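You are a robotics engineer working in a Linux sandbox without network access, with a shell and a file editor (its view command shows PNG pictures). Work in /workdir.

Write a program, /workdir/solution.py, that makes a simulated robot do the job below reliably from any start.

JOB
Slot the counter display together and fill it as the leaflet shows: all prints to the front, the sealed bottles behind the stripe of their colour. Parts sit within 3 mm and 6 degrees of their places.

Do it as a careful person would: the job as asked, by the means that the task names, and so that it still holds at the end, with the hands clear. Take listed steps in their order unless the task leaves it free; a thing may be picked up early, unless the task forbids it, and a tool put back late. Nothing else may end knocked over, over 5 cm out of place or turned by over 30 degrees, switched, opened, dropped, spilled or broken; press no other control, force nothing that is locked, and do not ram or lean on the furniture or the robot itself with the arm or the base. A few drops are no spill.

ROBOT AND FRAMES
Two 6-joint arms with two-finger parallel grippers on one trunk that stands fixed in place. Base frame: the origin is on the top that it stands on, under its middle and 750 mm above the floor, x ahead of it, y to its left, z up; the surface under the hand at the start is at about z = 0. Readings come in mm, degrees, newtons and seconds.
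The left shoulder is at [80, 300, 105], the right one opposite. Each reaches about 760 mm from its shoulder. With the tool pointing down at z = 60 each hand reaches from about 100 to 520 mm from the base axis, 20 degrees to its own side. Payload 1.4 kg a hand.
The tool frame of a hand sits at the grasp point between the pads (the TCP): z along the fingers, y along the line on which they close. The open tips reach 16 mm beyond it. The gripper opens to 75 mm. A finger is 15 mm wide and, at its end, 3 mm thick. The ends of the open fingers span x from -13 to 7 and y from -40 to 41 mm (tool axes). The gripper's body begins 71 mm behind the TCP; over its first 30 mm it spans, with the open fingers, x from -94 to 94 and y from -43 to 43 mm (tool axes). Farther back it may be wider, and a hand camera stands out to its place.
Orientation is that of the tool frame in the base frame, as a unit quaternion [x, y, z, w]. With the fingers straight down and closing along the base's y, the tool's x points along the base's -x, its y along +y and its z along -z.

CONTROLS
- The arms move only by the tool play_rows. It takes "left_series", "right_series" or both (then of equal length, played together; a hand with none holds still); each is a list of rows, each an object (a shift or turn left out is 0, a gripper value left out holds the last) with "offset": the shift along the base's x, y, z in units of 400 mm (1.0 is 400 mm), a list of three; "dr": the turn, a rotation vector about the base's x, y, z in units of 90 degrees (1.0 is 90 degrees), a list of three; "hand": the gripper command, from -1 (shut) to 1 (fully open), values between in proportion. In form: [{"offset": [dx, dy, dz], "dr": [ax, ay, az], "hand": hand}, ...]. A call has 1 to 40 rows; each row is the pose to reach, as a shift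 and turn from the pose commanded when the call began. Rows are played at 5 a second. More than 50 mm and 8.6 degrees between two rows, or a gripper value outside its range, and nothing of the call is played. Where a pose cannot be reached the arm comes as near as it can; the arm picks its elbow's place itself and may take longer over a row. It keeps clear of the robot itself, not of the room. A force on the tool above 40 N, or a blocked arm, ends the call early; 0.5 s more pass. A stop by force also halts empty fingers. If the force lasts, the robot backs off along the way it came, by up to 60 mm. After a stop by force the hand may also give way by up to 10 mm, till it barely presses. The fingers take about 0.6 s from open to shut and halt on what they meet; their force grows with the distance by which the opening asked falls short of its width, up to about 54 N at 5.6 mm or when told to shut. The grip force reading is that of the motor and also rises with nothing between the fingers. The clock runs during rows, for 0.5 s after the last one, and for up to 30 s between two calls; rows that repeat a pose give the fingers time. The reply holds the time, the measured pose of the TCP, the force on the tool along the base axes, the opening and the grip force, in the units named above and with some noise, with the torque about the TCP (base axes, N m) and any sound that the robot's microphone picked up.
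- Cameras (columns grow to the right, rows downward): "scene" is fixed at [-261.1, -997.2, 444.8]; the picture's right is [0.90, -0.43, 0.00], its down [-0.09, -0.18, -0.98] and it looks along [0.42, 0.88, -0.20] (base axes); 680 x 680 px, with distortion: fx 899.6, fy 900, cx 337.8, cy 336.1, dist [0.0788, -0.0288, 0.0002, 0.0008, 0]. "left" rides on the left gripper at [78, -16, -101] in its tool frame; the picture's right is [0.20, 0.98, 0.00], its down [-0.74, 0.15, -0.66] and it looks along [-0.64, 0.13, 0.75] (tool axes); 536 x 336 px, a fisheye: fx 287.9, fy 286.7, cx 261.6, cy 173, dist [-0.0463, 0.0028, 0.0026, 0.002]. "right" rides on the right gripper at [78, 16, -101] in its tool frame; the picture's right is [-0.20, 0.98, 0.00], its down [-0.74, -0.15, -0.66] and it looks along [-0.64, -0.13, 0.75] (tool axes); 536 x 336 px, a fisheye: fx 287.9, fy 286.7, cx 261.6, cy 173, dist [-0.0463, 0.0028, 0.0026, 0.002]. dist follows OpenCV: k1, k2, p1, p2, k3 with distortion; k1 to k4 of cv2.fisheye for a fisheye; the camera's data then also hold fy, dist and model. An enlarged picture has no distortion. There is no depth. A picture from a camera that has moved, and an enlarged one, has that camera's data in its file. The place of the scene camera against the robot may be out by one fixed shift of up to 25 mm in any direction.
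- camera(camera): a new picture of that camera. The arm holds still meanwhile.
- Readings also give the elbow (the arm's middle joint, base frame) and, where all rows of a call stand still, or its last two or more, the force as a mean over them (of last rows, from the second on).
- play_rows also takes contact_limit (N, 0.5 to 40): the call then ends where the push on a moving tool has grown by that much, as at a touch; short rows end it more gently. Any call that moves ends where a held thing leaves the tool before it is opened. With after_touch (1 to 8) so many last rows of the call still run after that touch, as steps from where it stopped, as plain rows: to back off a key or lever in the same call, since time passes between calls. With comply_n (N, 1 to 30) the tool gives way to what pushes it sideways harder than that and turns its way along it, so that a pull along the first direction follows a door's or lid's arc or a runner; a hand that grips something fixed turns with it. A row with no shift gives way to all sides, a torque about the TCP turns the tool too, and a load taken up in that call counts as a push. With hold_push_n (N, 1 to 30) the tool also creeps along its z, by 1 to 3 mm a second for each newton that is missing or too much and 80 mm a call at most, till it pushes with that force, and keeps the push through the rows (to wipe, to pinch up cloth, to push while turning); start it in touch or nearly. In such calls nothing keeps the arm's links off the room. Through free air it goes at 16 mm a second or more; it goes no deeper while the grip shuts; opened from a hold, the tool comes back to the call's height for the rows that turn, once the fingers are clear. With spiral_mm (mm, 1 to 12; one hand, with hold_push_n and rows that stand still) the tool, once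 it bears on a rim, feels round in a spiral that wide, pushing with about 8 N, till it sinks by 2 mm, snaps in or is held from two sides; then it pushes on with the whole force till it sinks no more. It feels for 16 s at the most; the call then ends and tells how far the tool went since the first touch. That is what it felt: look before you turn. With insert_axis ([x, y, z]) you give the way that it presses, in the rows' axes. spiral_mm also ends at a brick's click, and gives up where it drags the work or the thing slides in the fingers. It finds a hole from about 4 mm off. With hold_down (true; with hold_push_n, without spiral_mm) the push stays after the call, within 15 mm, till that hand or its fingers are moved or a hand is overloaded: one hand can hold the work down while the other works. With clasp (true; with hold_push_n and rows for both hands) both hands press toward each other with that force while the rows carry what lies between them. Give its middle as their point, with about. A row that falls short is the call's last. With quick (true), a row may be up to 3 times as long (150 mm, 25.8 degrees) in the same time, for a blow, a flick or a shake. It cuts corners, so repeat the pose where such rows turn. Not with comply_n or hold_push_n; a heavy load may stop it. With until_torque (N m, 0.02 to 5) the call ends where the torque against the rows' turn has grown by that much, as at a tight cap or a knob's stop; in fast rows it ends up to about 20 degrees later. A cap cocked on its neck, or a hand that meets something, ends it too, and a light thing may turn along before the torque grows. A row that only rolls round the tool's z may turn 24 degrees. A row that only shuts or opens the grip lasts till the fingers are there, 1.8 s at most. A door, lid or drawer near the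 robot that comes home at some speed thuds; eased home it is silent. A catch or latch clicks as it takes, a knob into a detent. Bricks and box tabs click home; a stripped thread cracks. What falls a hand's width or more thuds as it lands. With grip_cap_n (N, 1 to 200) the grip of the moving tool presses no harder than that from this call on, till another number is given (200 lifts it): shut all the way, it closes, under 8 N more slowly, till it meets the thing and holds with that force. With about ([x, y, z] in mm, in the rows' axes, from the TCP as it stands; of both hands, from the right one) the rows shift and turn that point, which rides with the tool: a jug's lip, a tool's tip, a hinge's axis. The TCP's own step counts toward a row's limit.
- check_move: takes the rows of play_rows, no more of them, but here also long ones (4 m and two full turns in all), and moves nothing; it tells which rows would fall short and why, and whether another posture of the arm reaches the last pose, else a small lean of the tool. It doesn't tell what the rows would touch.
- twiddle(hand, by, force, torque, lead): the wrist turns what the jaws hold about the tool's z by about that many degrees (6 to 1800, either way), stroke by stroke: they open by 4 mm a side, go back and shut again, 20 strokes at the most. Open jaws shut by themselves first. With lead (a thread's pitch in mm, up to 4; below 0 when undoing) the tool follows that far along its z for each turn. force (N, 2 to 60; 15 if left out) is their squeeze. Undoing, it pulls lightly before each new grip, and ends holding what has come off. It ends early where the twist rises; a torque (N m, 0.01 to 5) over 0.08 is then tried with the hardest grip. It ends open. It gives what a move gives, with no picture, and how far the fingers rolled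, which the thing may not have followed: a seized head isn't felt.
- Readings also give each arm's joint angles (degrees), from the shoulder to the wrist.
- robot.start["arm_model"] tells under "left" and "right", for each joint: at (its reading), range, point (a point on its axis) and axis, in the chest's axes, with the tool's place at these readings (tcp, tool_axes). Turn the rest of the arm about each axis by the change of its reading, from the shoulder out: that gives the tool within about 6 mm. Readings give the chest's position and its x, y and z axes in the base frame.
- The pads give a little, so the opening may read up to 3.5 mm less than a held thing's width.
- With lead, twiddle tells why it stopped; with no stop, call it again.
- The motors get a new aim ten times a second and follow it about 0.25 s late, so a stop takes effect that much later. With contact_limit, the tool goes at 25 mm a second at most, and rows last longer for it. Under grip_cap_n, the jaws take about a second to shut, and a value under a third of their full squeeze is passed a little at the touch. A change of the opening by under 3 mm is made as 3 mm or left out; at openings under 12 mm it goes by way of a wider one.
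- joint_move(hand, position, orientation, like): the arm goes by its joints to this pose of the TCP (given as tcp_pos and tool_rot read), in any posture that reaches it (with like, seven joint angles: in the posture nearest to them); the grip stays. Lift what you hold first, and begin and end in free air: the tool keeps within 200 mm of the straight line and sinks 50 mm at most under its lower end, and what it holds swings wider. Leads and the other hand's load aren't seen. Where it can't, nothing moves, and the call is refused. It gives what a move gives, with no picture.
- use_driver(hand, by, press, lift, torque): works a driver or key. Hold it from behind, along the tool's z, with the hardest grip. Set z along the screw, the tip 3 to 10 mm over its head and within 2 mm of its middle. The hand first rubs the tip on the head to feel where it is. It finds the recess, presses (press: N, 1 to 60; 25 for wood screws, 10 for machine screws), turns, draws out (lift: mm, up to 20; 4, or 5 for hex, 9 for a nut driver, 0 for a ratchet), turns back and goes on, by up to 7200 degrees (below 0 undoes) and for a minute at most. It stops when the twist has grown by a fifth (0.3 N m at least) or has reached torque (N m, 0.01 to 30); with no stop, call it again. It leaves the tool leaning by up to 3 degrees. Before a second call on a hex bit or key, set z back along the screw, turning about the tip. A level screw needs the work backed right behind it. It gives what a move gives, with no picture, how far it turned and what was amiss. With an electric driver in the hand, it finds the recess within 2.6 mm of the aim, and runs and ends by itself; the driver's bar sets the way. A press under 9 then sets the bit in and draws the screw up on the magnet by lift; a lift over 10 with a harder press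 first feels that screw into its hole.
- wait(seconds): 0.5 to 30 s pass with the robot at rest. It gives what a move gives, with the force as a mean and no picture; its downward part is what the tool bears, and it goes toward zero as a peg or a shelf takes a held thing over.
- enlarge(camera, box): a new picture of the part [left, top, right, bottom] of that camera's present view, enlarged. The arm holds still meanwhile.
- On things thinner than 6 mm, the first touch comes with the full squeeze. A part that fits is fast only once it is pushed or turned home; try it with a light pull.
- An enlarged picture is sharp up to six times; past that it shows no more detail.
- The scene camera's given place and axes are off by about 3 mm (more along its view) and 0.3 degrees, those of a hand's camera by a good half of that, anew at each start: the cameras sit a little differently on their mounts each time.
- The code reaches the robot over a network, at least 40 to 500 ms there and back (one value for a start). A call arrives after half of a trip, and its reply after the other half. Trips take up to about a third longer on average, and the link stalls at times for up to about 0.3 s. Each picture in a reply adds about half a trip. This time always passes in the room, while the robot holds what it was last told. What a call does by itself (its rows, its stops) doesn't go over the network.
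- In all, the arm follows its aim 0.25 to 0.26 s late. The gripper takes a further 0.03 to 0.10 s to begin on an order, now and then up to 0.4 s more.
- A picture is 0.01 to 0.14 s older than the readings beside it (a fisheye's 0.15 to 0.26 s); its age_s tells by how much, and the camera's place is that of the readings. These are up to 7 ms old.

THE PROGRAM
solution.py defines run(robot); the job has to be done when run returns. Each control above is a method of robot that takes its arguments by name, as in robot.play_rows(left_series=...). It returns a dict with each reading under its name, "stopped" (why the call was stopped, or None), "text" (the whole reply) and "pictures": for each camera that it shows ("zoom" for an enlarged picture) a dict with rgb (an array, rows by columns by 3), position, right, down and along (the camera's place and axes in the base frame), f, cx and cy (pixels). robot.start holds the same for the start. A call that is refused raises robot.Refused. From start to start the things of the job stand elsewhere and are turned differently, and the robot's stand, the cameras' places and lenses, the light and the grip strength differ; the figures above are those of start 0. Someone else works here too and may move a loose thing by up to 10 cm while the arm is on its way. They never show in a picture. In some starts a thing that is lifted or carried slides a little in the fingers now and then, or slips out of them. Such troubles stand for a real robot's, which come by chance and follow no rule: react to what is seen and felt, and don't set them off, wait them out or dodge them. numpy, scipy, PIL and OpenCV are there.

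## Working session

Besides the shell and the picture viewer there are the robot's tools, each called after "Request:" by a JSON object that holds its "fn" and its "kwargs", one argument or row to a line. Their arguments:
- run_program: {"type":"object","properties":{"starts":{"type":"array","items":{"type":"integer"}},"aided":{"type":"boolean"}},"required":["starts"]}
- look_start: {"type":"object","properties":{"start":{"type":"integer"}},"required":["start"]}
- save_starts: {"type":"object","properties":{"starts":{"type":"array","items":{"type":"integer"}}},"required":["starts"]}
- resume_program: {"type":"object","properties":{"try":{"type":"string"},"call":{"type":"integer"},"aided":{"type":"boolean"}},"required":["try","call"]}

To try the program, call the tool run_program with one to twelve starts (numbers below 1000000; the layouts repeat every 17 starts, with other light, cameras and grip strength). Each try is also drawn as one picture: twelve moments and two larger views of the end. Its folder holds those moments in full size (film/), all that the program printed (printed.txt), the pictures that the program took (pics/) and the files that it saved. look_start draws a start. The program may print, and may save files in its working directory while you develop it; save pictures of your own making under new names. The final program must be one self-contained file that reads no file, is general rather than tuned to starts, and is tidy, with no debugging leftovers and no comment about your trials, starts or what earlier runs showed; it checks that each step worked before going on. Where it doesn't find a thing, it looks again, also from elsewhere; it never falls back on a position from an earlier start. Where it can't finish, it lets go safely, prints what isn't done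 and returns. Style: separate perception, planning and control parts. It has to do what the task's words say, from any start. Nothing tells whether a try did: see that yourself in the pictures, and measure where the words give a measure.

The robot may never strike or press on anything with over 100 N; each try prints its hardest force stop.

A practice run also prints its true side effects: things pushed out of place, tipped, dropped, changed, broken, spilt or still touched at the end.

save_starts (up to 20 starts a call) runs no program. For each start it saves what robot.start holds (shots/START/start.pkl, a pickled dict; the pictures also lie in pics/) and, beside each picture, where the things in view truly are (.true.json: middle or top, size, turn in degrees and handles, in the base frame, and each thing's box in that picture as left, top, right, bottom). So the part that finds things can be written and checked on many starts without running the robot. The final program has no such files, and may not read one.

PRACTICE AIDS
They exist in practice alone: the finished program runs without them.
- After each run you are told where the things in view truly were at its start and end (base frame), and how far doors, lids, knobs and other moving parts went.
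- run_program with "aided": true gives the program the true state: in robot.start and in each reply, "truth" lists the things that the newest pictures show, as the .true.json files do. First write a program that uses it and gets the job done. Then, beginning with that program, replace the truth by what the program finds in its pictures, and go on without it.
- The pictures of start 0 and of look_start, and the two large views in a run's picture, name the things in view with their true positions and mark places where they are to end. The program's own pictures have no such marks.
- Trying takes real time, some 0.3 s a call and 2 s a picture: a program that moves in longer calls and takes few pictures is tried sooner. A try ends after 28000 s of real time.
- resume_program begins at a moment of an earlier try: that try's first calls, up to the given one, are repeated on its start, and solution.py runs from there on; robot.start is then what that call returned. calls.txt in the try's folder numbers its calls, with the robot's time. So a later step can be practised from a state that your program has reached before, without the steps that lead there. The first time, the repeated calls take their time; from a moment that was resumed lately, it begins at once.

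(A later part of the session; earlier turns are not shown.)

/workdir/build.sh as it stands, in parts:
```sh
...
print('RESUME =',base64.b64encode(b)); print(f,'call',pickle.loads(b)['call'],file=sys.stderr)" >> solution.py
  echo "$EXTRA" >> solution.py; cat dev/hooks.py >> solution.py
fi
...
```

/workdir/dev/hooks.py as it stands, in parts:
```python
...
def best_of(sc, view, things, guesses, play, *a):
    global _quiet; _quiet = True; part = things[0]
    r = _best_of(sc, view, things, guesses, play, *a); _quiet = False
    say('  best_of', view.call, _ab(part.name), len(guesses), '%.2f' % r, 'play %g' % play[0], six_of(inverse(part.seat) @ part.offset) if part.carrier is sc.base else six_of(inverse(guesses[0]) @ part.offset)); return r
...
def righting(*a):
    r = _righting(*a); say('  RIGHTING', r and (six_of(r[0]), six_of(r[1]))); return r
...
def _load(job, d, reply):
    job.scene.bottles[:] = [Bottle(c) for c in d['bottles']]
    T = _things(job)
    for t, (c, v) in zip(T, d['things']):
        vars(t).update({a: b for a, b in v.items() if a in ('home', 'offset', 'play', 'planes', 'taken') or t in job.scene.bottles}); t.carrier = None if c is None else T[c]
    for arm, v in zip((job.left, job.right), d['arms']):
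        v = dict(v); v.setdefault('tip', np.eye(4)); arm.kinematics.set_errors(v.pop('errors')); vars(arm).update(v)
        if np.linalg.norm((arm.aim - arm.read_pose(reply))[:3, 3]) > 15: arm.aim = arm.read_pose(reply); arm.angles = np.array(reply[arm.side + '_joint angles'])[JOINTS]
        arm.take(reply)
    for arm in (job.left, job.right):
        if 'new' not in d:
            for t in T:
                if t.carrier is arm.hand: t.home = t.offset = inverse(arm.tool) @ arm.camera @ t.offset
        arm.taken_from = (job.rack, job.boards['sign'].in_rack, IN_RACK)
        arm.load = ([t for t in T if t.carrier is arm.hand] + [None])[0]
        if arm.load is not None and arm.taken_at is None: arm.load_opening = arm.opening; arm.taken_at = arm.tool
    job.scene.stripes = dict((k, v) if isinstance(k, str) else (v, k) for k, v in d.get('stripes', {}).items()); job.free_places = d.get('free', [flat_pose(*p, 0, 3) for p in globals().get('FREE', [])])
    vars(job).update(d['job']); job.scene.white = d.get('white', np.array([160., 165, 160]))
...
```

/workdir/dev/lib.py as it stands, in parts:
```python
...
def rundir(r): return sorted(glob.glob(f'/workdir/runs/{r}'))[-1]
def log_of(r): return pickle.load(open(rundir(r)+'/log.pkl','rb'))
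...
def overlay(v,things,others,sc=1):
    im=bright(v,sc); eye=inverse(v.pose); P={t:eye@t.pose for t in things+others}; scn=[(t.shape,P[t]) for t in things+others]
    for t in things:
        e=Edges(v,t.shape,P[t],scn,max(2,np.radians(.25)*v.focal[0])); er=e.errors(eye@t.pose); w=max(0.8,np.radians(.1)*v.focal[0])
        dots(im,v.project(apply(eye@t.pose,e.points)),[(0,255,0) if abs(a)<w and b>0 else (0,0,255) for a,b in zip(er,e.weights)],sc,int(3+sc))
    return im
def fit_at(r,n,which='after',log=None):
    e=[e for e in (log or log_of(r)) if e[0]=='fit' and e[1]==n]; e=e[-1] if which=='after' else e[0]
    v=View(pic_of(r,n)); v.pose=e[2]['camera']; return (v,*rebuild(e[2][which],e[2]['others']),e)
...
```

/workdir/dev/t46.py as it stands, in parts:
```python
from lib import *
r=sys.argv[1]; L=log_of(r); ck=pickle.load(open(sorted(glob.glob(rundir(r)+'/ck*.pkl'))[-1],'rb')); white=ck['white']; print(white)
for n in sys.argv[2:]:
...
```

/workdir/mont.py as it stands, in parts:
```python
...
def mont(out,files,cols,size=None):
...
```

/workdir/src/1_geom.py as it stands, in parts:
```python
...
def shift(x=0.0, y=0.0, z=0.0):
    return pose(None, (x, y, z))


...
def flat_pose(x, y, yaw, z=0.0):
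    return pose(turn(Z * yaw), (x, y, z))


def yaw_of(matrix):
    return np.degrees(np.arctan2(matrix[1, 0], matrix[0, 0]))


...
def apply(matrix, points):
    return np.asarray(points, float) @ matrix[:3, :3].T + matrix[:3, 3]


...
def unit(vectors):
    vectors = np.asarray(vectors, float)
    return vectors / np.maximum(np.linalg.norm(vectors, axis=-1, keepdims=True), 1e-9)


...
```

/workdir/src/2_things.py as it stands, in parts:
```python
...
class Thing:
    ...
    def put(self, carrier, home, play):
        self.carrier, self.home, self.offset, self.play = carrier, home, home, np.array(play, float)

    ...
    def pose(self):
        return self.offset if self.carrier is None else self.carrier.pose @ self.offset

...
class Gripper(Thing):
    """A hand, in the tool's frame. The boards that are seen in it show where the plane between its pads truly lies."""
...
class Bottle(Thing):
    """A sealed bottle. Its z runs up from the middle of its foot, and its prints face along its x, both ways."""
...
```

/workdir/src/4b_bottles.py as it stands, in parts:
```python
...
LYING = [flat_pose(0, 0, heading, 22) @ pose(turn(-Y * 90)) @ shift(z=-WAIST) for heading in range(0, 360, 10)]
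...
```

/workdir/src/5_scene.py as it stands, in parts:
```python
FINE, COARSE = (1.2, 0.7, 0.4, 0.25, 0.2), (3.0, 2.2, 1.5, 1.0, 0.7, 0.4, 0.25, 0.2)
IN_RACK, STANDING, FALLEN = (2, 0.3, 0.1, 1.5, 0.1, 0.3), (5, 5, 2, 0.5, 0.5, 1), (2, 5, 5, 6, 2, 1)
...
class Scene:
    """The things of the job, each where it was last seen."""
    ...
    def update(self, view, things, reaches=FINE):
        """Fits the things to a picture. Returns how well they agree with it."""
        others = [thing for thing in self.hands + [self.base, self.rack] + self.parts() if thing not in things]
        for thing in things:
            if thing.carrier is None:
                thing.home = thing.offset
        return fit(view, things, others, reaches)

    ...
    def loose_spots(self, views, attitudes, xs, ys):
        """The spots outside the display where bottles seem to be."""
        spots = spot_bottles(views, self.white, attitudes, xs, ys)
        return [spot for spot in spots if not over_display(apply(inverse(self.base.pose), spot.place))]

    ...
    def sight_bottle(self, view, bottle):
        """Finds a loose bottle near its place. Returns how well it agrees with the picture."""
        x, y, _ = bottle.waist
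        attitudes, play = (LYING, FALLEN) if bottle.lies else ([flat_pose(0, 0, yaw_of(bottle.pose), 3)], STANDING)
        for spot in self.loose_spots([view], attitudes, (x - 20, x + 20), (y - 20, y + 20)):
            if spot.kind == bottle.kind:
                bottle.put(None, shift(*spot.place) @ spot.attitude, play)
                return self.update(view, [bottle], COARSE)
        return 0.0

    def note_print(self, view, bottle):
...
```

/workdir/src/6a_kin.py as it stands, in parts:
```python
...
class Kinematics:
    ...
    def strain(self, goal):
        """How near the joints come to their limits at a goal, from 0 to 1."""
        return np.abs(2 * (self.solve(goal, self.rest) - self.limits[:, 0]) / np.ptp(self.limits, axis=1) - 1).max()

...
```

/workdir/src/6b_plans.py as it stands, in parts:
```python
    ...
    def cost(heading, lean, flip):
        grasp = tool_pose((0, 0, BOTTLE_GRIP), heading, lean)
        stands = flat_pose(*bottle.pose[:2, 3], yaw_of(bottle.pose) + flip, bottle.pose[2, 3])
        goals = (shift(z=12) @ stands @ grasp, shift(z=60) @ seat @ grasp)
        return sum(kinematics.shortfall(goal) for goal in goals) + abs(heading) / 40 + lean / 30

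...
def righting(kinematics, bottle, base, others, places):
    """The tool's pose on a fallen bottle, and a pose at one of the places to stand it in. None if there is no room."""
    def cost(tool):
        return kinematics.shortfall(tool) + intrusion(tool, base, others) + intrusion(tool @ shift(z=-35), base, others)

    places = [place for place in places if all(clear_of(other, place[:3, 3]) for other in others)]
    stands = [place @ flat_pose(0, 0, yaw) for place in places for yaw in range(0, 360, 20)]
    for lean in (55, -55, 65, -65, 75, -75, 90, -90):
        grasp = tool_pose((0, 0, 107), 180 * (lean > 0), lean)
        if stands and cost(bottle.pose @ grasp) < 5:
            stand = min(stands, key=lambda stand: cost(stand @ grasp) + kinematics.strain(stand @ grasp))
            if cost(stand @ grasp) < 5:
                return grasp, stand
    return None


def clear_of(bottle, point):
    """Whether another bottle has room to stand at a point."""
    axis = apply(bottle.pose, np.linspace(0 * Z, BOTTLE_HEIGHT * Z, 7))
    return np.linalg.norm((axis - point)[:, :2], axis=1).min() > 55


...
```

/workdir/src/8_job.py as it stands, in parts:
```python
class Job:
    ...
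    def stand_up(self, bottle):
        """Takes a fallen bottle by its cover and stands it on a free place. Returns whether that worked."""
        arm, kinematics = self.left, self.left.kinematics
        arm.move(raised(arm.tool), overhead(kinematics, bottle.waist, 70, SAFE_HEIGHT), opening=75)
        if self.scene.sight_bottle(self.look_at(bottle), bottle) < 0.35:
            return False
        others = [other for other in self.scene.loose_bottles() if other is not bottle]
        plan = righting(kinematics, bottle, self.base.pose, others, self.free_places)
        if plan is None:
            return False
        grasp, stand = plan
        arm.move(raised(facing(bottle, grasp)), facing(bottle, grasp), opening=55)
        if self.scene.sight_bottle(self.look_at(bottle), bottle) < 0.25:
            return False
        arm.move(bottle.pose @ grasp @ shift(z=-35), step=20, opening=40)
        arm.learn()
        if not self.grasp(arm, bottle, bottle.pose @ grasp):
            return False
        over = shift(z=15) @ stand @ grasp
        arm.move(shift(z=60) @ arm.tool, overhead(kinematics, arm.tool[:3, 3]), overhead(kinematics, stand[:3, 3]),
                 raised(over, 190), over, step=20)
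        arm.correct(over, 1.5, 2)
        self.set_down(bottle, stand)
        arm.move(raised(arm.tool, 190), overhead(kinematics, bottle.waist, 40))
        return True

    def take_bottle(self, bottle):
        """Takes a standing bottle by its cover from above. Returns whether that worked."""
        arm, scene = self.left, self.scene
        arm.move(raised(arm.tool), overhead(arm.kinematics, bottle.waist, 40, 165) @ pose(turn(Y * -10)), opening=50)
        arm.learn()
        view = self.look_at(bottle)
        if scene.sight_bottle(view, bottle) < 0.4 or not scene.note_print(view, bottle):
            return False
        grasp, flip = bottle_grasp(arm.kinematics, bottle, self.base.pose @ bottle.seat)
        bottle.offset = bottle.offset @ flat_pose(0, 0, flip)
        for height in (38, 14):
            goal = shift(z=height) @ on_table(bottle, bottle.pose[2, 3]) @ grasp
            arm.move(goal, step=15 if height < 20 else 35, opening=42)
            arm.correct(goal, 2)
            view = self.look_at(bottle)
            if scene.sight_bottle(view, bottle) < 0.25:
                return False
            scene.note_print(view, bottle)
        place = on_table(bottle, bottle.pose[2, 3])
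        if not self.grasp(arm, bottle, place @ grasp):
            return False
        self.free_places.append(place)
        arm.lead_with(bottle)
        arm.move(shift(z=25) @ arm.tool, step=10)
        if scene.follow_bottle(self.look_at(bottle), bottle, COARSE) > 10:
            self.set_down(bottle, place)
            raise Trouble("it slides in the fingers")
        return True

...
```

```bash
cd /workdir && grep -v "fit \|best_of\|  at \[" runs/027_start45/trace.txt | cut -c1-190 | awk '/STEP 13/{p=1} p||/slide|STEP|spots/' | head -75; python3 dev/ev.py 027_start45 430 480 mint | cut -c1-100
```

```text
STEP 12 put in bottle 5 of 6 call 381 t 688.1
    spots 1 
    spots 1 l0.50(417,475)
    spots 1 l0.36(416,476)
    spots 1 l0.42(416,472)
    slide -1.8
    slide -1.3
    slide -2.4
    slide -2.8
    slide -2.9
    slide -3.0
    slide -3.0
    slide -3.1
STEP 13 put in bottle 6 of 6 call 414 t 740.4
  move 415 l [255. 461. 168.] miss [1.1 0.6 3.  0.7 0.  0. ] dq [ 0.4 -0.1 -0.6  0.2  0.5  0.3] sag [ 0.3 -0.3 -0.3  0.   0.3  0.3]
    spots 1 
  move 417 l [336. 362. 177.] miss [ 1.3 -0.2  2.4 -0.2 -0.2  0.2] dq [-0.   0.2 -0.7  0.4 -0.1  0.3] sag [ 0.1 -0.2  0.1 -0.1 -0.   0.1]
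  move 419 l [375. 352. 170.] miss [ 0.6 -0.3  0.2 -0.1 -0.2 -0.1] dq [ 0.   0.  -0.  -0.1 -0.1 -0.1] sag [ 0.1 -0.2  0.1 -0.1 -0.   0.1]
  move 421 l [232. 363. 185.] miss [ 0.4  1.4 -0.5 -0.  -0.1 -0. ] dq [-0.4  0.1  0.1 -0.3 -0.1 -0.3] sag [ 0.1 -0.2  0.1 -0.1 -0.   0.1]
    spots 1 l0.23(330,284) l0.18(268,292) m0.17(335,234)
    spots 36 m0.55(360,432 h-40) l0.27(335,272 h-40) l0.24(365,247 h89) l0.24(170,307 h0) m0.23(405,402 h149) l0.22(505,247 h30) l0.19(300,287 h0) l0.19(430,287 h-170) m0.19(375,212 h0)
  bottles [('mint', [361.0, 432.0, 22.0])]
  move 423 l [297. 404. 170.] miss [ 0.2  0.3 -0.   0.1 -0.4  0.2] dq [-0.1 -0.3  0.2 -0.3 -0.1  0.1] sag [ 0.1 -0.2  0.1 -0.1 -0.   0.1]
    spots 36 m0.69(360,432 h-40)
  RIGHTING (array([   0. ,    0. ,  107. , -142.8,    0. ,  109.6]), array([416.7, 475. ,   3.8,   0. ,   0. , 176. ]))
  move 425 l [351. 431. 141.] miss [-2.7 -1.5  0.1 -0.   0.1  0.4] dq [ 0.1 -0.5  0.7  0.  -0.1  0.4] sag [ 0.1 -0.2  0.1 -0.1 -0.   0.1]
    spots 36 m0.62(358,428 h-29)
  move 427 l [333. 363. 175.] miss [-1.5  0.4  0.3 -0.1  0.4 -0.3] dq [-0.2  0.  -0.1  0.4 -0.1 -0.4] sag [ 0.1 -0.2  0.1 -0.1 -0.   0.1]
  move 429 l [375. 352. 169.] miss [ 0.1 -1.1 -0.7  0.1 -0.4 -0.1] dq [ 0.2 -0.4  0.6 -0.6  0.   0.1] sag [ 0.1 -0.2  0.1 -0.1 -0.   0.1]
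  move 431 l [230. 362. 184.] miss [-1.7  0.3 -0.9 -0.1  0.   0.1] dq [-0.4 -0.4  0.5 -0.1 -0.1 -0.3] sag [ 0.1 -0.2  0.1 -0.1 -0.   0.1]
    spots 1 l0.23(330,284) l0.19(268,292) m0.19(335,234)
    spots 36 m0.55(360,432 h-40) l0.29(335,267 h-29) l0.24(350,222 h70) l0.24(170,312 h-9) l0.23(430,287 h180) m0.23(405,402 h149) l0.22(310,297 h-40) l0.21(375,267 h-120) l0.20(505,247 h30)
  bottles [('mint', [361.0, 432.0, 22.0])]
  move 433 l [298. 404. 171.] miss [ 1.   0.5  0.8  0.1 -0.7  0.2] dq [-0.1 -0.3  0.  -0.4 -0.2  0. ] sag [ 0.1 -0.2  0.1 -0.1 -0.   0.1]
    spots 36 m0.71(360,432 h-40)
  RIGHTING (array([   0. ,    0. ,  107. , -142.8,    0. ,  109.6]), array([416.7, 475. ,   3.8,   0. ,   0. , 176. ]))
  move 435 l [351. 431. 138.] miss [-2.8 -1.  -2.2 -0.1  0.2  0.3] dq [-0.  -0.4  1.1 -0.4 -0.1  0.3] sag [ 0.1 -0.2  0.1 -0.1 -0.   0.1]
    spots 36 m0.61(358,428 h-29)
  move 437 l [414. 261. 173.] miss [-1.5 -1.9 -1.8 -0.3  0.4 -0. ] dq [ 0.2 -0.   0.4 -0.  -0.3  0.1] sag [ 0.1 -0.2  0.1 -0.1 -0.   0.1]
  move 439 l [422. 414. 177.] miss [-1.8  1.   1.9 -0.  -0.2  0.5] dq [-0.3 -0.4  0.1  0.2 -0.   0.2] sag [ 0.1 -0.2  0.1 -0.1 -0.   0.1]
  move 441 l [314. 462. 175.] miss [ 0.7 -0.6 -0.3 -0.2 -0.   0.1] dq [ 0.1  0.2 -0.1  0.1 -0.1  0.2] sag [ 0.1 -0.2  0.1 -0.1 -0.   0.1]
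  move 443 l [203. 371. 174.] miss [-1.5  0.  -0.8  0.1  0.2  0.2] dq [-0.1 -0.3  0.3 -0.   0.2  0.1] sag [ 0.1 -0.2  0.1 -0.1 -0.   0.1]
    spots 1 
    spots 36 m0.56(360,432 h-40) m0.24(405,402 h140) m0.21(360,397 h59) l0.20(510,247 h30) l0.16(285,452 h49) l0.16(520,297 h-60) l0.15(545,257 h160) l0.15(565,287 h-140) l0.14(325,412 h40)
  bottles [('mint', [361.0, 432.0, 22.0])]
  move 445 l [298. 404. 169.] miss [ 1.3 -0.3 -0.5 -0.1 -0.5 -0.1] dq [ 0.  -0.1  0.2 -0.5 -0.3 -0.1] sag [ 0.1 -0.2  0.1 -0.1 -0.   0.1]
    spots 36 m0.70(360,432 h-40)
  RIGHTING (array([   0. ,    0. ,  107. , -142.8,    0. ,  109.6]), array([416.7, 475. ,   3.8,   0. ,   0. , 176. ]))
  move 447 l [354. 432. 139.] miss [-0.5 -1.  -1.4 -0.1 -0.2  0.2] dq [ 0.  -0.2  0.5 -0.4 -0.2  0.3] sag [ 0.1 -0.2  0.1 -0.1 -0.   0.1]
    spots 36 m0.64(358,429 h-40)
  move 449 l [392. 399.  58.] miss [-0.6 -0.1  0.2 -0.2  0.2 -0. ] dq [-0.1 -0.  -0.   0.2 -0.2 -0.1] sag [ 0.1 -0.2  0.1 -0.1 -0.   0.1]
  move 450 l [385. 404.  25.] miss [-1.1 -0.3  1.  -0.1 -0.2  0.1] dq [-0.  -0.4  0.3 -0.  -0.1  0.1] sag [ 0.1 -0.2  0.1 -0.2  0.1  0.1]
  move 451 l [387. 405.  23.] miss [ 0.6  0.2 -0.5 -0.2 -0.   0.3] dq [-0.1  0.3 -0.4  0.2 -0.1  0.2] sag [ 0.1  0.1 -0.1 -0.2  0.1  0.1]
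  grip 452 l 18.2 [-4.   0.5  0.5]
  move 453 l [415. 475. 122.] miss [-1.9 -0.5 -3.8 -0.7  0.8  0.2] dq [-0.1  0.1  0.1  0.9  0.1  0. ] sag [ 0.1  0.1 -0.1 -0.2  0.1  0.1]
  move 454 l [416. 474. 123.] miss [-0.2 -1.3 -2.5 -0.4  0.4  0. ] dq [0.2 0.1 0.1 0.5 0.2 0. ] sag [ 0.2 -0.  -0.1 -0.6  0.1  0.1]
  move 455 l [418. 475. 127.] miss [ 1.2  0.1  0.9  0.2 -0.4 -0. ] dq [ 0.1  0.2 -0.  -0.6  0.   0.1] sag [ 0.1 -0.1 -0.2 -0.9 -0.1  0. ]
  move 456 l [419. 478. 113.] miss [ 1.3  1.6  4.5  0.7 -0.7 -0. ] dq [-0.  -0.3 -0.3 -0.4  0.  -0.1] sag [ 0.1 -0.1 -0.2 -0.9 -0.1  0. ]
  move 458 l [376. 481. 127.] miss [ 1.1  0.9  2.7  0.5 -0.7 -0. ] dq [-0.1  0.   0.2 -1.4 -0.2  0.4] sag [ 0.1 -0.1 -0.2 -0.9 -0.1  0. ]
  move 459 l [385. 458. 191.] miss [ 4.7  0.4  1.2  3.7 -7.4 -0. ] dq [ 0.2 -0.2 -0.1 -1.  -0.1  0.2] sag [ 0.1 -0.1 -0.2 -0.9 -0.1  0. ]
  move 460 l [384. 458. 165.] miss [ 3.5  0.9 -0.2  0.1 -0.7  0. ] dq [ 0.1  0.1 -0.1 -0.7 -0.2  0.1] sag [ 0.1 -0.1 -0.2 -0.9 -0.1  0. ]
    spots 1 m0.62(419,484)
    print -83.0 doubt 0.14 yaw 93.0
  move 462 l [422. 488. 157.] miss [ 3.1  2.4  0.7  0.5 -0.6 -0. ] dq [-0.   0.2 -0.5 -0.6  0.1 -0.1] sag [ 0.  -0.2 -0.1 -0.5  0.  -0. ]
  move 463 l [418. 484. 153.] miss [-1.3 -0.8 -2.7 -0.4  0.4 -0.1] dq [-0.1  0.1  0.5 -0.1 -0.1 -0.2] sag [ 0.  -0.3  0.2 -0.2 -0.1  0. ]
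    spots 1 m0.42(419,485)
    print -1.0 doubt 0.27 yaw 92.0
  move 465 l [418. 486. 130.] miss [-0.6  0.2 -1.6 -0.2  0.4  0. ] dq [-0.1  0.3 -0.   0.2  0.  -0. ] sag [ 0.  -0.3  0.2 -0.2 -0.1  0. ]
    spots 1 m0.46(419,485)
    print 0.0 doubt 0.28 yaw 92.0
  move 467 l [417. 485. 116.] miss [-0.7  0.2 -0.9 -0.   0.1  0.1] dq [-0.1 -0.1  0.4 -0.3  0.   0. ] sag [ 0.  -0.3  0.2 -0.2 -0.1  0. ]
  grip 468 l 18.6 [0.9 0.1 0.1]
  move 469 l [417. 486. 140.] miss [-0.3  0.3 -1.   0.   0.  -0. ] dq [-0.1 -0.2  0.5 -0.4 -0.  -0.1] sag [ 0.  -0.3  0.2 -0.2 -0.1  0. ]
    print 0.0 doubt 0.28 yaw 91.9
    slide -0.4
452 play open 18.2 | sms9 353,435,23 y50 t90
453 play open 18.2 | sms9 413,478,73 y92 t3
454 play open 18.2 | sms9 415,477,74 y92 t2
455 play open 18.2 | sms9 417,479,78 y92 t1
456 play open 18.2 | sms9 419,481,64 y92 t1
457 play open 30.4 | sms9 419,481,64 y92 t0
468 play open 18.6 | sms9 418,481,65 y92 t1
469 play open 18.6 | sms9 417,481,89 y92 t1
471 play open 18.6 | sms9 251,245,189 y0 t12
473 play open 18.6 | sms9 269,241,158 y-1 t3
474 play open 18.6 | sms9 270,240,160 y-1 t2
476 play open 18.6 | sms9 269,240,144 y0 t1
478 play open 18.6 | sms9 270,240,128 y1 t1
479 play open 18.6 | sms9 270,241,127 y1 t1
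480 play open 18.6 | sms9 270,240,126 y0 t1
```

```bash
cd /workdir && grep "fit 4[2-4][0-9] mint" runs/027_start45/trace.txt; OMP_NUM_THREADS=1 python3 dev/lib.py 027_start45 1.0 424 426 448
```

```text
  fit 424 mint bottle [304.1 473.5  22.3 103.9 -37.4 104.7] 1 0.57
  fit 426 mint bottle [299.3 467.2  22.  109.8 -30.5 109.7] 1 0.20
  fit 434 mint bottle [304.2 473.3  22.4 103.8 -37.4 104.8] 1 0.58
  fit 436 mint bottle [298.9 467.   22.  109.7 -30.5 109.7] 1 0.20
  fit 446 mint bottle [304.1 473.9  22.1 104.  -37.4 104.7] 1 0.56
  fit 448 mint bottle [303.5 472.9  22.4 103.6 -37.3 104.9] 1 0.46
```

View /workdir/v/a.png

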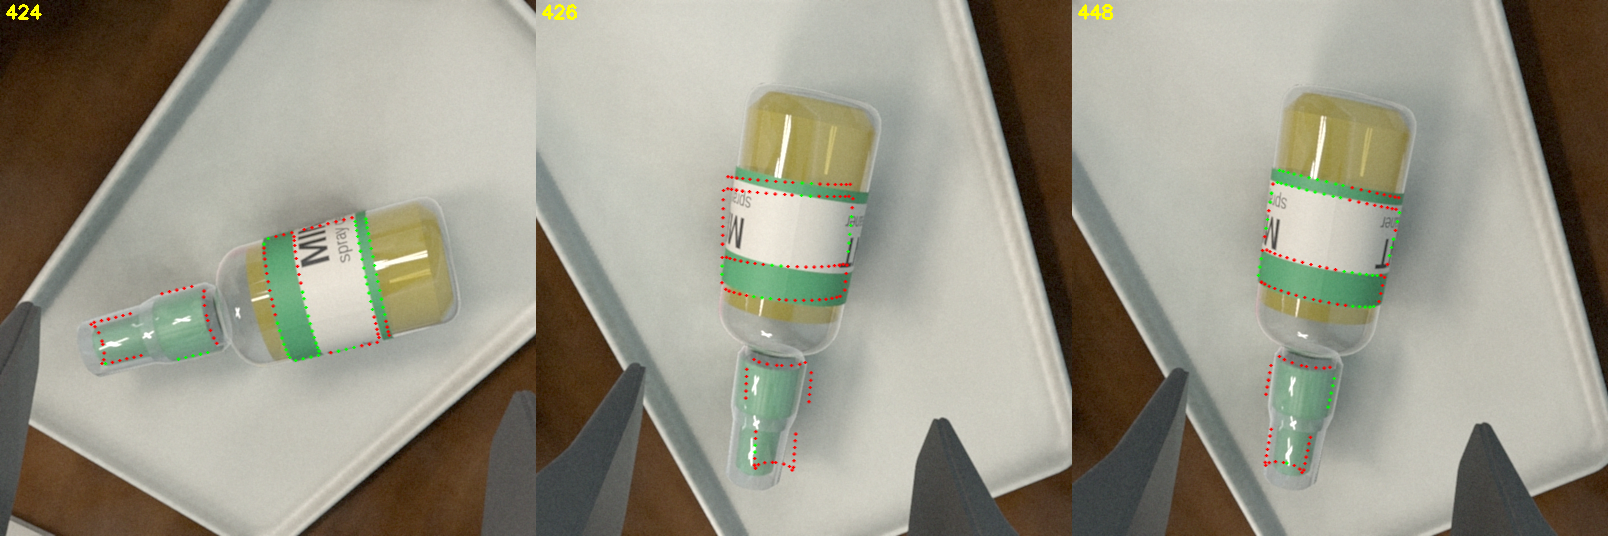

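```bash
cd /workdir && python3 - <<'E'
def sub(f,a,b):
    s=open(f).read(); assert s.count(a)==1,(f,a,s.count(a)); open(f,'w').write(s.replace(a,b))
f='src/5_scene.py'
sub(f,'''        attitudes, play = (LYING, FALLEN) if bottle.lies else ([flat_pose(0, 0, yaw_of(bottle.pose), 3)], STANDING)
        for spot in self.loose_spots([view], attitudes, (x - 20, x + 20), (y - 20, y + 20)):
            if spot.kind == bottle.kind:
                bottle.put(None, shift(*spot.place) @ spot.attitude, play)
                return self.update(view, [bottle], COARSE)
        return 0.0
''','''        attitudes, turns, play = [flat_pose(0, 0, yaw_of(bottle.pose), 3)], [0], STANDING
        if bottle.lies:
            attitudes, turns, play = LYING, range(-9, 10, 3), FALLEN
        for spot in self.loose_spots([view], attitudes, (x - 20, x + 20), (y - 20, y + 20)):
            if spot.kind == bottle.kind:
                guesses = [flat_pose(*spot.place[:2], by) @ spot.attitude for by in turns]
                return self.best_of(view, [bottle], guesses, play, COARSE)
        return 0.0
''')
f='src/6b_plans.py'
sub(f,'''    places = [place for place in places if all(clear_of(other, place[:3, 3]) for other in others)]
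    stands = [place @ flat_pose(0, 0, yaw) for place in places for yaw in range(0, 360, 20)]
''','''    def awkwardness(stand, grasp):
        return cost(stand @ grasp) + kinematics.strain(stand @ grasp) + np.linalg.norm(stand[:3, 3] - middle) / 100

    middle = np.median(places, axis=0)       # away from the rim of the tray
    places = [place + 6 * unit(middle - place) for place in places if all(clear_of(other, place) for other in others)]
    stands = [flat_pose(x, y, yaw, z) for x, y, z in places for yaw in range(0, 360, 20)]
''')
sub(f,'''key=lambda stand: cost(stand @ grasp) + kinematics.strain(stand @ grasp))''','''key=partial(awkwardness, grasp=grasp))''')
sub(f,'if stands and cost(','if stands and cost(')
sub('src/8_job.py','self.free_places.append(place)','self.free_places.append(place[:3, 3])')
sub('src/8_job.py','''        if plan is None:
''','''        if not plan:
''')
sub('src/8_job.py','''plan = righting(''','''plan = self.free_places and righting(''')
sub('dev/hooks.py',"[flat_pose(*p, 0, 3) for p in","[np.r_[p, 3.] for p in")
E
cat > dev/t62.py <<'E'
from lib import *
r=sys.argv[1]; L=log_of(r); ims=[]
for n in map(int,sys.argv[2:]):
    v,T,O,e=fit_at(r,n,'before',L); sc=Scene([Gripper(),Gripper()]); b=Bottle(T[0].name.split()[0]); b.put(None,T[0].pose,FALLEN); sc.bottles=[b]
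    for h,o in zip(sc.hands,[o for o in O if o.name=='gripper']): h.offset,h.shape=o.offset,o.shape
    sc.base.offset=[o for o in O if o.name=='base'][0].offset; sc.rack.offset=shift(350,40); v.hand=sc.hands[0]; sc.white=pickle.load(open(sorted(glob.glob(rundir(r)+'/ck*.pkl'))[-1],'rb'))['white']
    q=sc.sight_bottle(v,b); print(n,q,apply(b.pose,(0,0,60)),np.degrees(np.arctan2(b.pose[1,2],b.pose[0,2]))); ims.append(overlay(v,[b],[],1))
mont('/workdir/v/a.png',ims,3,536)
E
cd dev; OMP_NUM_THREADS=1 python3 t62.py 027_start45 424 426 436 446 448
```

```text
424 0.6306999145450883 [349.63 434.48  24.16] -38.87185280979008
426 0.5506743540816419 [350.33 435.13  24.46] -38.33077142265283
436 0.49054772958039145 [349.87 435.28  23.46] -37.04557274834386
446 0.6411263618701538 [349.65 434.72  24.26] -38.752371813142254
448 0.4935932443184662 [349.87 435.13  23.46] -37.02100498846243
```

View /workdir/v/a.png

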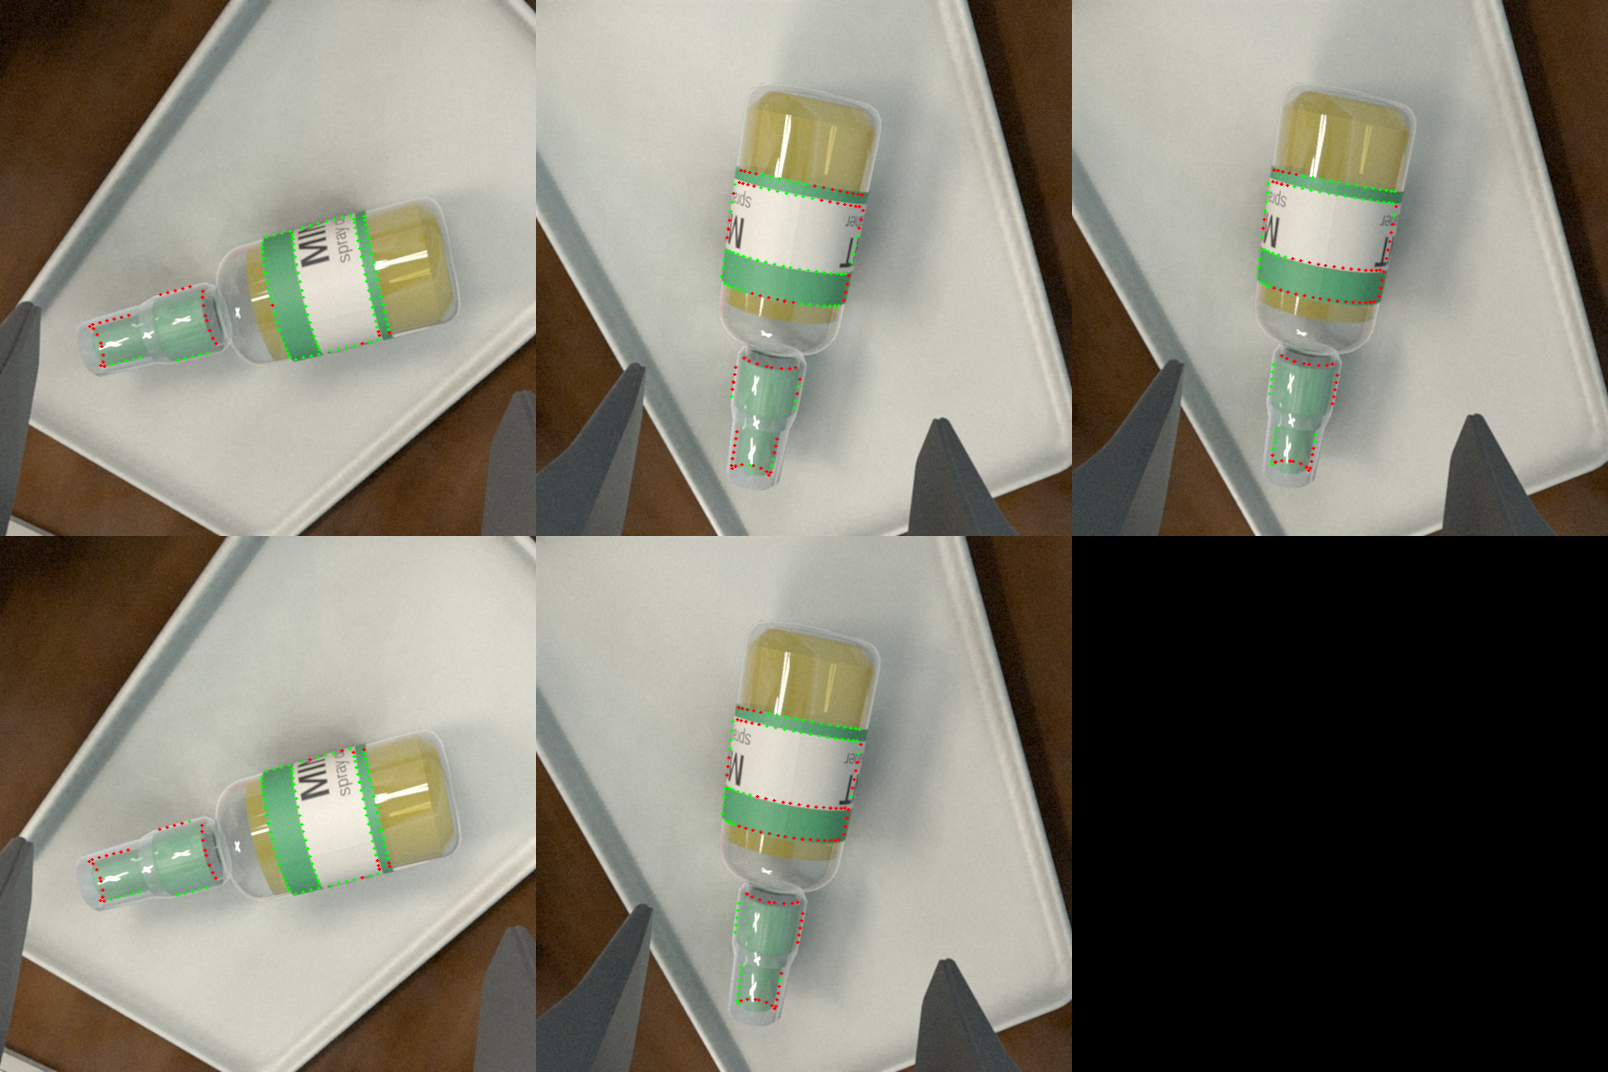

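```bash
cd /workdir && cat build.sh && wc -l src/*.py && cat dev/hooks.py && ls runs | tail -30
```

```text
#!/bin/sh
# build.sh final | build.sh [STOP [RUN STEP]]
cd /workdir; cat src/*.py > solution.py
if [ "$1" != final ]; then
  echo "STOP = ${1:-None}" >> solution.py
  [ -n "$2" ] && python3 -c "
import base64,pickle,glob,sys
f=sorted(glob.glob('runs/$2/ck$3.pkl'))[-1]; b=open(f,'rb').read()
print('RESUME =',base64.b64encode(b)); print(f,'call',pickle.loads(b)['call'],file=sys.stderr)" >> solution.py
  echo "$EXTRA" >> solution.py; cat dev/hooks.py >> solution.py
fi
python3 -m py_compile solution.py
  179 src/1_geom.py
  197 src/2_things.py
   68 src/3_view.py
  188 src/4_edges.py
   83 src/4b_bottles.py
  242 src/5_scene.py
  117 src/6a_kin.py
  144 src/6b_plans.py
  182 src/7_arm.py
  403 src/8_job.py
 1803 total


# ---------------- development hooks (not part of the final program) ----------------
import pickle, traceback, time as _time, base64, os
np.set_printoptions(precision=1, suppress=True, linewidth=200)
LOG = []
RESUME = globals().get('RESUME'); STOP = globals().get('STOP')
class Recorder:
    def __init__(s, robot, first=0):
        s._r = robot; s.start = robot.start; s.Refused = robot.Refused; s.n = first; s.last = robot.start
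        LOG.append(('start', s.n, {}, s._strip(robot.start)))
    def _strip(s, r):
        r = dict(r); r['pictures'] = {k: {a: b for a, b in v.items() if a != 'rgb'} for k, v in r.get('pictures', {}).items()}; return r
    def truth(s, things):
        things = things.get('things', things) if isinstance(things, dict) else things
        try:
            line = '; '.join('%s %s y%s t%s' % (_ab(t['name']), ','.join('%g' % v for v in t.get('centre', ())), t.get('yaw'), t.get('tilt')) for t in things)
        except Exception: line = str(things)[:300]
        _tr.write('%d %s\n' % (s.n, line)); _tr.flush()
    def __getattr__(s, name):
        def call(**kw):
            s.n += 1
            r = getattr(s._r, name)(**kw)
            for p in r.get('pictures', {}).values(): p['call'] = s.n
            LOG.append((name, s.n, kw, s._strip(r)))
            if 'time_s' in r: s.last = r
            if r.get('stopped'): say('  STOPPED', s.n, r['stopped'], r['text'][:200])
            if 'truth' in r: s.truth(r['truth'])
            for k in r:
                if 'reach' in k or 'sound' in k or 'slip' in k: say('  NOTE', s.n, k, r[k])
            return r
        return call
_out = open('trace.txt', 'w'); _tr = open('truth.txt', 'w')
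def say(*a):
    print(*a, file=_out); _out.flush()
_view_init = View.__init__
def _vi(s, picture):
    _view_init(s, picture); s.call = picture.get('call', 0)
View.__init__ = _vi
def _state(t):
    return dict(name=t.name, pose=t.pose, home=t.home, offset=t.offset, play=t.play, carrier=None if t.carrier is None else t.carrier.name,
                opening=2 * (np.abs(t.shape.solids[1].corners[:, 1]).max() - 27.5) if t.name == 'gripper' else None)
_fit = fit
def _ab(n): return ''.join(w[0] for w in n.split()) if ' ' in n else n
def fit(view, things, others, reaches):
    before = [_state(t) for t in things]
    q = _fit(view, things, others, reaches)
    LOG.append(('fit', view.call, dict(camera=view.pose, before=before, after=[_state(t) for t in things], others=[_state(t) for t in others], reaches=reaches), q))
    if not _quiet: say('  fit', view.call, things[0].name, six_of(things[0].pose), len(things), '%.2f' % q)
    return q
def _wrap(cls, name, after):
    f = getattr(cls, name, None)
    if f is None: return
    def g(self, *a, **k):
        r = f(self, *a, **k); after(self, r, *a, **k); return r
    setattr(cls, name, g)
def _watched(job, r, arm, part, *a, **k):
    P = job.place_of(part); holder = job.right if part.carrier is job.right.hand else job.left
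    say('    at', (apply(P, part.foot) - part.foot).ravel(), 'rot', six_of(P)[3:], 'hand', six_of(inverse(part.pose) @ holder.tool @ pose(np.diag([-1., 1, -1]))), 'F', np.array(ROBOT.last[holder.side + '_contact_force']))
_wrap(Job, 'watch', _watched)
_best_of = Scene.best_of
def best_of(sc, view, things, guesses, play, *a):
    global _quiet; _quiet = True; part = things[0]
    r = _best_of(sc, view, things, guesses, play, *a); _quiet = False
    say('  best_of', view.call, _ab(part.name), len(guesses), '%.2f' % r, 'play %g' % play[0], six_of(inverse(part.seat) @ part.offset) if part.carrier is sc.base else six_of(inverse(guesses[0]) @ part.offset)); return r
Scene.best_of = best_of; _quiet = False
_wrap(Gripper, 'note_plane', lambda h, r, *a: say('    plane', np.array(h.planes[-1])[[1, 3, 5]].round(2).tolist(), np.median(h.planes, 0)[[1, 3, 5]].round(2).tolist()))
_wrap(Job, 'sits', lambda job, r, part, *a: say('  SITS', _ab(part.name), r))
_wrap(Scene, 'note_lean', lambda sc, r, *a: say('  LEAN', r))
_wrap(Scene, 'note_stripes', lambda sc, r, *a: say('  stripes', r, sc.stripes))
_wrap(Scene, 'find', lambda sc, r, view, root, near=False: say('  FIND', 'near' * near, root.name, r, six_of(root.pose)))
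_search = search
def search(*a):
    r = _search(*a); say('    search', six_of(r[0]), '%.2f' % r[1]); return r
_pass_gate = Job.pass_gate
def pass_gate(job, arm, part, over, inside, within):
    n = ROBOT.n; _pass_gate(job, arm, part, over, inside, within); say('  GATE', _ab(part.name), '%.0f' % (inside[2, 3] + 10), 'calls', ROBOT.n - n)
Job.pass_gate = pass_gate
_wrap(Arm, 'move', lambda arm, r, *g, **k: say('  move', ROBOT.n, arm.side[0], arm.tool[:3, 3].round(), 'miss', difference(arm.tool, g[-1]), 'dq', (arm.angles - arm.wanted).round(1), 'sag', arm.sag))
_wrap(Arm, 'grip', lambda arm, r, *g, **k: say('  grip', ROBOT.n, arm.side[0], arm.opening, np.array(ROBOT.last[arm.side + '_contact_force'])))
_wrap(Job, 'calibrate', lambda job, r, arm, *g, **k: say('  calibrated', arm.kinematics.errors, six_of(job.base.pose), six_of(job.rack.pose)))
_wrap(Scene, 'note_bottles', lambda sc, r, *a: say('  bottles', [(b.kind, b.waist.round().tolist()) for b in sc.bottles if b.carrier is None]))
_wrap(Scene, 'follow_bottle', lambda sc, r, *a: say('    slide %.1f' % r))
_righting = righting
def righting(*a):
    r = _righting(*a); say('  RIGHTING', r and (six_of(r[0]), six_of(r[1]))); return r
_read_print = read_print
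def read_print(view, bottle, others):
    r = _read_print(view, bottle, others); say('    print %.1f doubt %.2f yaw %.1f' % (*r, yaw_of(bottle.pose) + r[0])); return r
_spot = spot_bottles
def spot_bottles(*a):
    r = _spot(*a); say('    spots', len(a[2]), ' '.join('%s%.2f(%d,%d%s)' % (k[0], s, p[0], p[1], '' if t[2, 2] > .5 else ' h%d' % np.degrees(np.arctan2(t[1, 2], t[0, 2]))) for s, k, p, t in r[:9])); return r
def _seats(job):
    pass
def _things(job):
    return [job.base, job.rack, job.left.hand, job.right.hand] + job.scene.parts()
def _save(job, k):
    T = _things(job)
    d = dict(new=1, free=job.free_places, white=job.scene.white, stripes=job.scene.stripes, loads=[a.load and T.index(a.load) for a in (job.left, job.right)], step=k, call=ROBOT.n, start=START, bottles=[b.kind for b in job.scene.bottles],
             things=[(None if t.carrier is None else T.index(t.carrier), {a: b for a, b in vars(t).items() if a not in ('shape', 'carrier')}) for t in T],
             arms=[dict({a: b for a, b in vars(arm).items() if isinstance(b, (np.ndarray, float, list))}, errors=arm.kinematics.errors) for arm in (job.left, job.right)],
             job={a: b for a, b in vars(job).items() if isinstance(b, (np.ndarray, float, int))})
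    pickle.dump(d, open('ck%d.pkl' % k, 'wb'))
def _load(job, d, reply):
    job.scene.bottles[:] = [Bottle(c) for c in d['bottles']]
    T = _things(job)
    for t, (c, v) in zip(T, d['things']):
        vars(t).update({a: b for a, b in v.items() if a in ('home', 'offset', 'play', 'planes', 'taken') or t in job.scene.bottles}); t.carrier = None if c is None else T[c]
    for arm, v in zip((job.left, job.right), d['arms']):
        v = dict(v); v.setdefault('tip', np.eye(4)); arm.kinematics.set_errors(v.pop('errors')); vars(arm).update(v)
        if np.linalg.norm((arm.aim - arm.read_pose(reply))[:3, 3]) > 15: arm.aim = arm.read_pose(reply); arm.angles = np.array(reply[arm.side + '_joint angles'])[JOINTS]
        arm.take(reply)
    for arm in (job.left, job.right):
        if 'new' not in d:
            for t in T:
                if t.carrier is arm.hand: t.home = t.offset = inverse(arm.tool) @ arm.camera @ t.offset
        arm.taken_from = (job.rack, job.boards['sign'].in_rack, IN_RACK)
        arm.load = ([t for t in T if t.carrier is arm.hand] + [None])[0]
        if arm.load is not None and arm.taken_at is None: arm.load_opening = arm.opening; arm.taken_at = arm.tool
    job.scene.stripes = dict((k, v) if isinstance(k, str) else (v, k) for k, v in d.get('stripes', {}).items()); job.free_places = d.get('free', [np.r_[p, 3.] for p in globals().get('FREE', [])])
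    vars(job).update(d['job']); job.scene.white = d.get('white', np.array([160., 165, 160]))
DROP = globals().get('DROP', {})
_take = Job.take_bottle
def take_bottle(job, bottle):
    r = _take(job, bottle); k = sum(b.carrier is job.base for b in job.scene.bottles)
    drops = DROP.get(round(START['left_tcp_pos'][0]), DROP) if DROP else {}
    if r and k in drops:
        h, heading, tip = drops.pop(k); arm = job.left; c = arm.tool[:3, 3]; arm.tip = np.eye(4)
        R = shift(*c) @ pose(turn(turn(Z * heading) @ Y * tip)) @ shift(*-c)
        arm.move(shift(z=h) @ R @ arm.tool, step=15); say('  DROPPING', ROBOT.n, k, h, heading, tip)
        arm.load = None; arm.set_fingers(45); bottle.put(*arm.taken_from); arm.move(shift(z=30) @ arm.tool); raise Slipped('dropped for practice')
    return r
Job.take_bottle = take_bottle
_steps = Job.steps
def _dev_steps(job):
    steps = _steps(job); first = 0
    if RESUME:
        _load(job, CK, NOW); first = CK['step'] + 1
    def wrapped(k, name, step):
        def f():
            say('STEP', k, name, 'call', ROBOT.n, 't', ROBOT.last['time_s'])
            try: step()
            except Trouble as e: say('  TROUBLE', ROBOT.n, repr(e)); raise
            except Exception: say(traceback.format_exc()); raise
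            _save(job, k); _seats(job)
        return f
    return [(name, wrapped(k, name, step)) for k, (name, step) in enumerate(steps)][first:STOP]
Job.steps = _dev_steps
_run = run
def run(robot):
    global ROBOT, START, CK, NOW
    ROBOT = Recorder(robot); NOW = START = robot.start
    if RESUME:
        CK = pickle.loads(base64.b64decode(RESUME)); START = CK['start']; ROBOT.start = dict(START, pictures={k: dict(v, rgb=v['rgb'] if v['rgb'] is not None else np.zeros(v['size'], np.uint8)) for k, v in START['pictures'].items()}); ROBOT.n = CK['call']
    START = dict(START, pictures={k: dict(v, rgb=None, size=v['rgb'].shape if v['rgb'] is not None else v['size']) for k, v in START['pictures'].items() if k != 'scene'})
    try: _run(ROBOT)
    except Exception: print(traceback.format_exc()[-600:])
    say('END call', ROBOT.n, 't', ROBOT.last['time_s'], 'cpu', _time.process_time())
    pickle.dump(LOG, open('log.pkl', 'wb'))
021_start7
021_start8
021_start9
022_start2
023_start2
024_start2
025_start1
025_start13
025_start14
025_start15
025_start16
025_start17
025_start24
025_start25
025_start27
025_start28
025_start29
026_start34
026_start35
026_start36
026_start37
026_start38
026_start39
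026_start40
026_start41
026_start42
026_start43
026_start44
026_start45
027_start45
```

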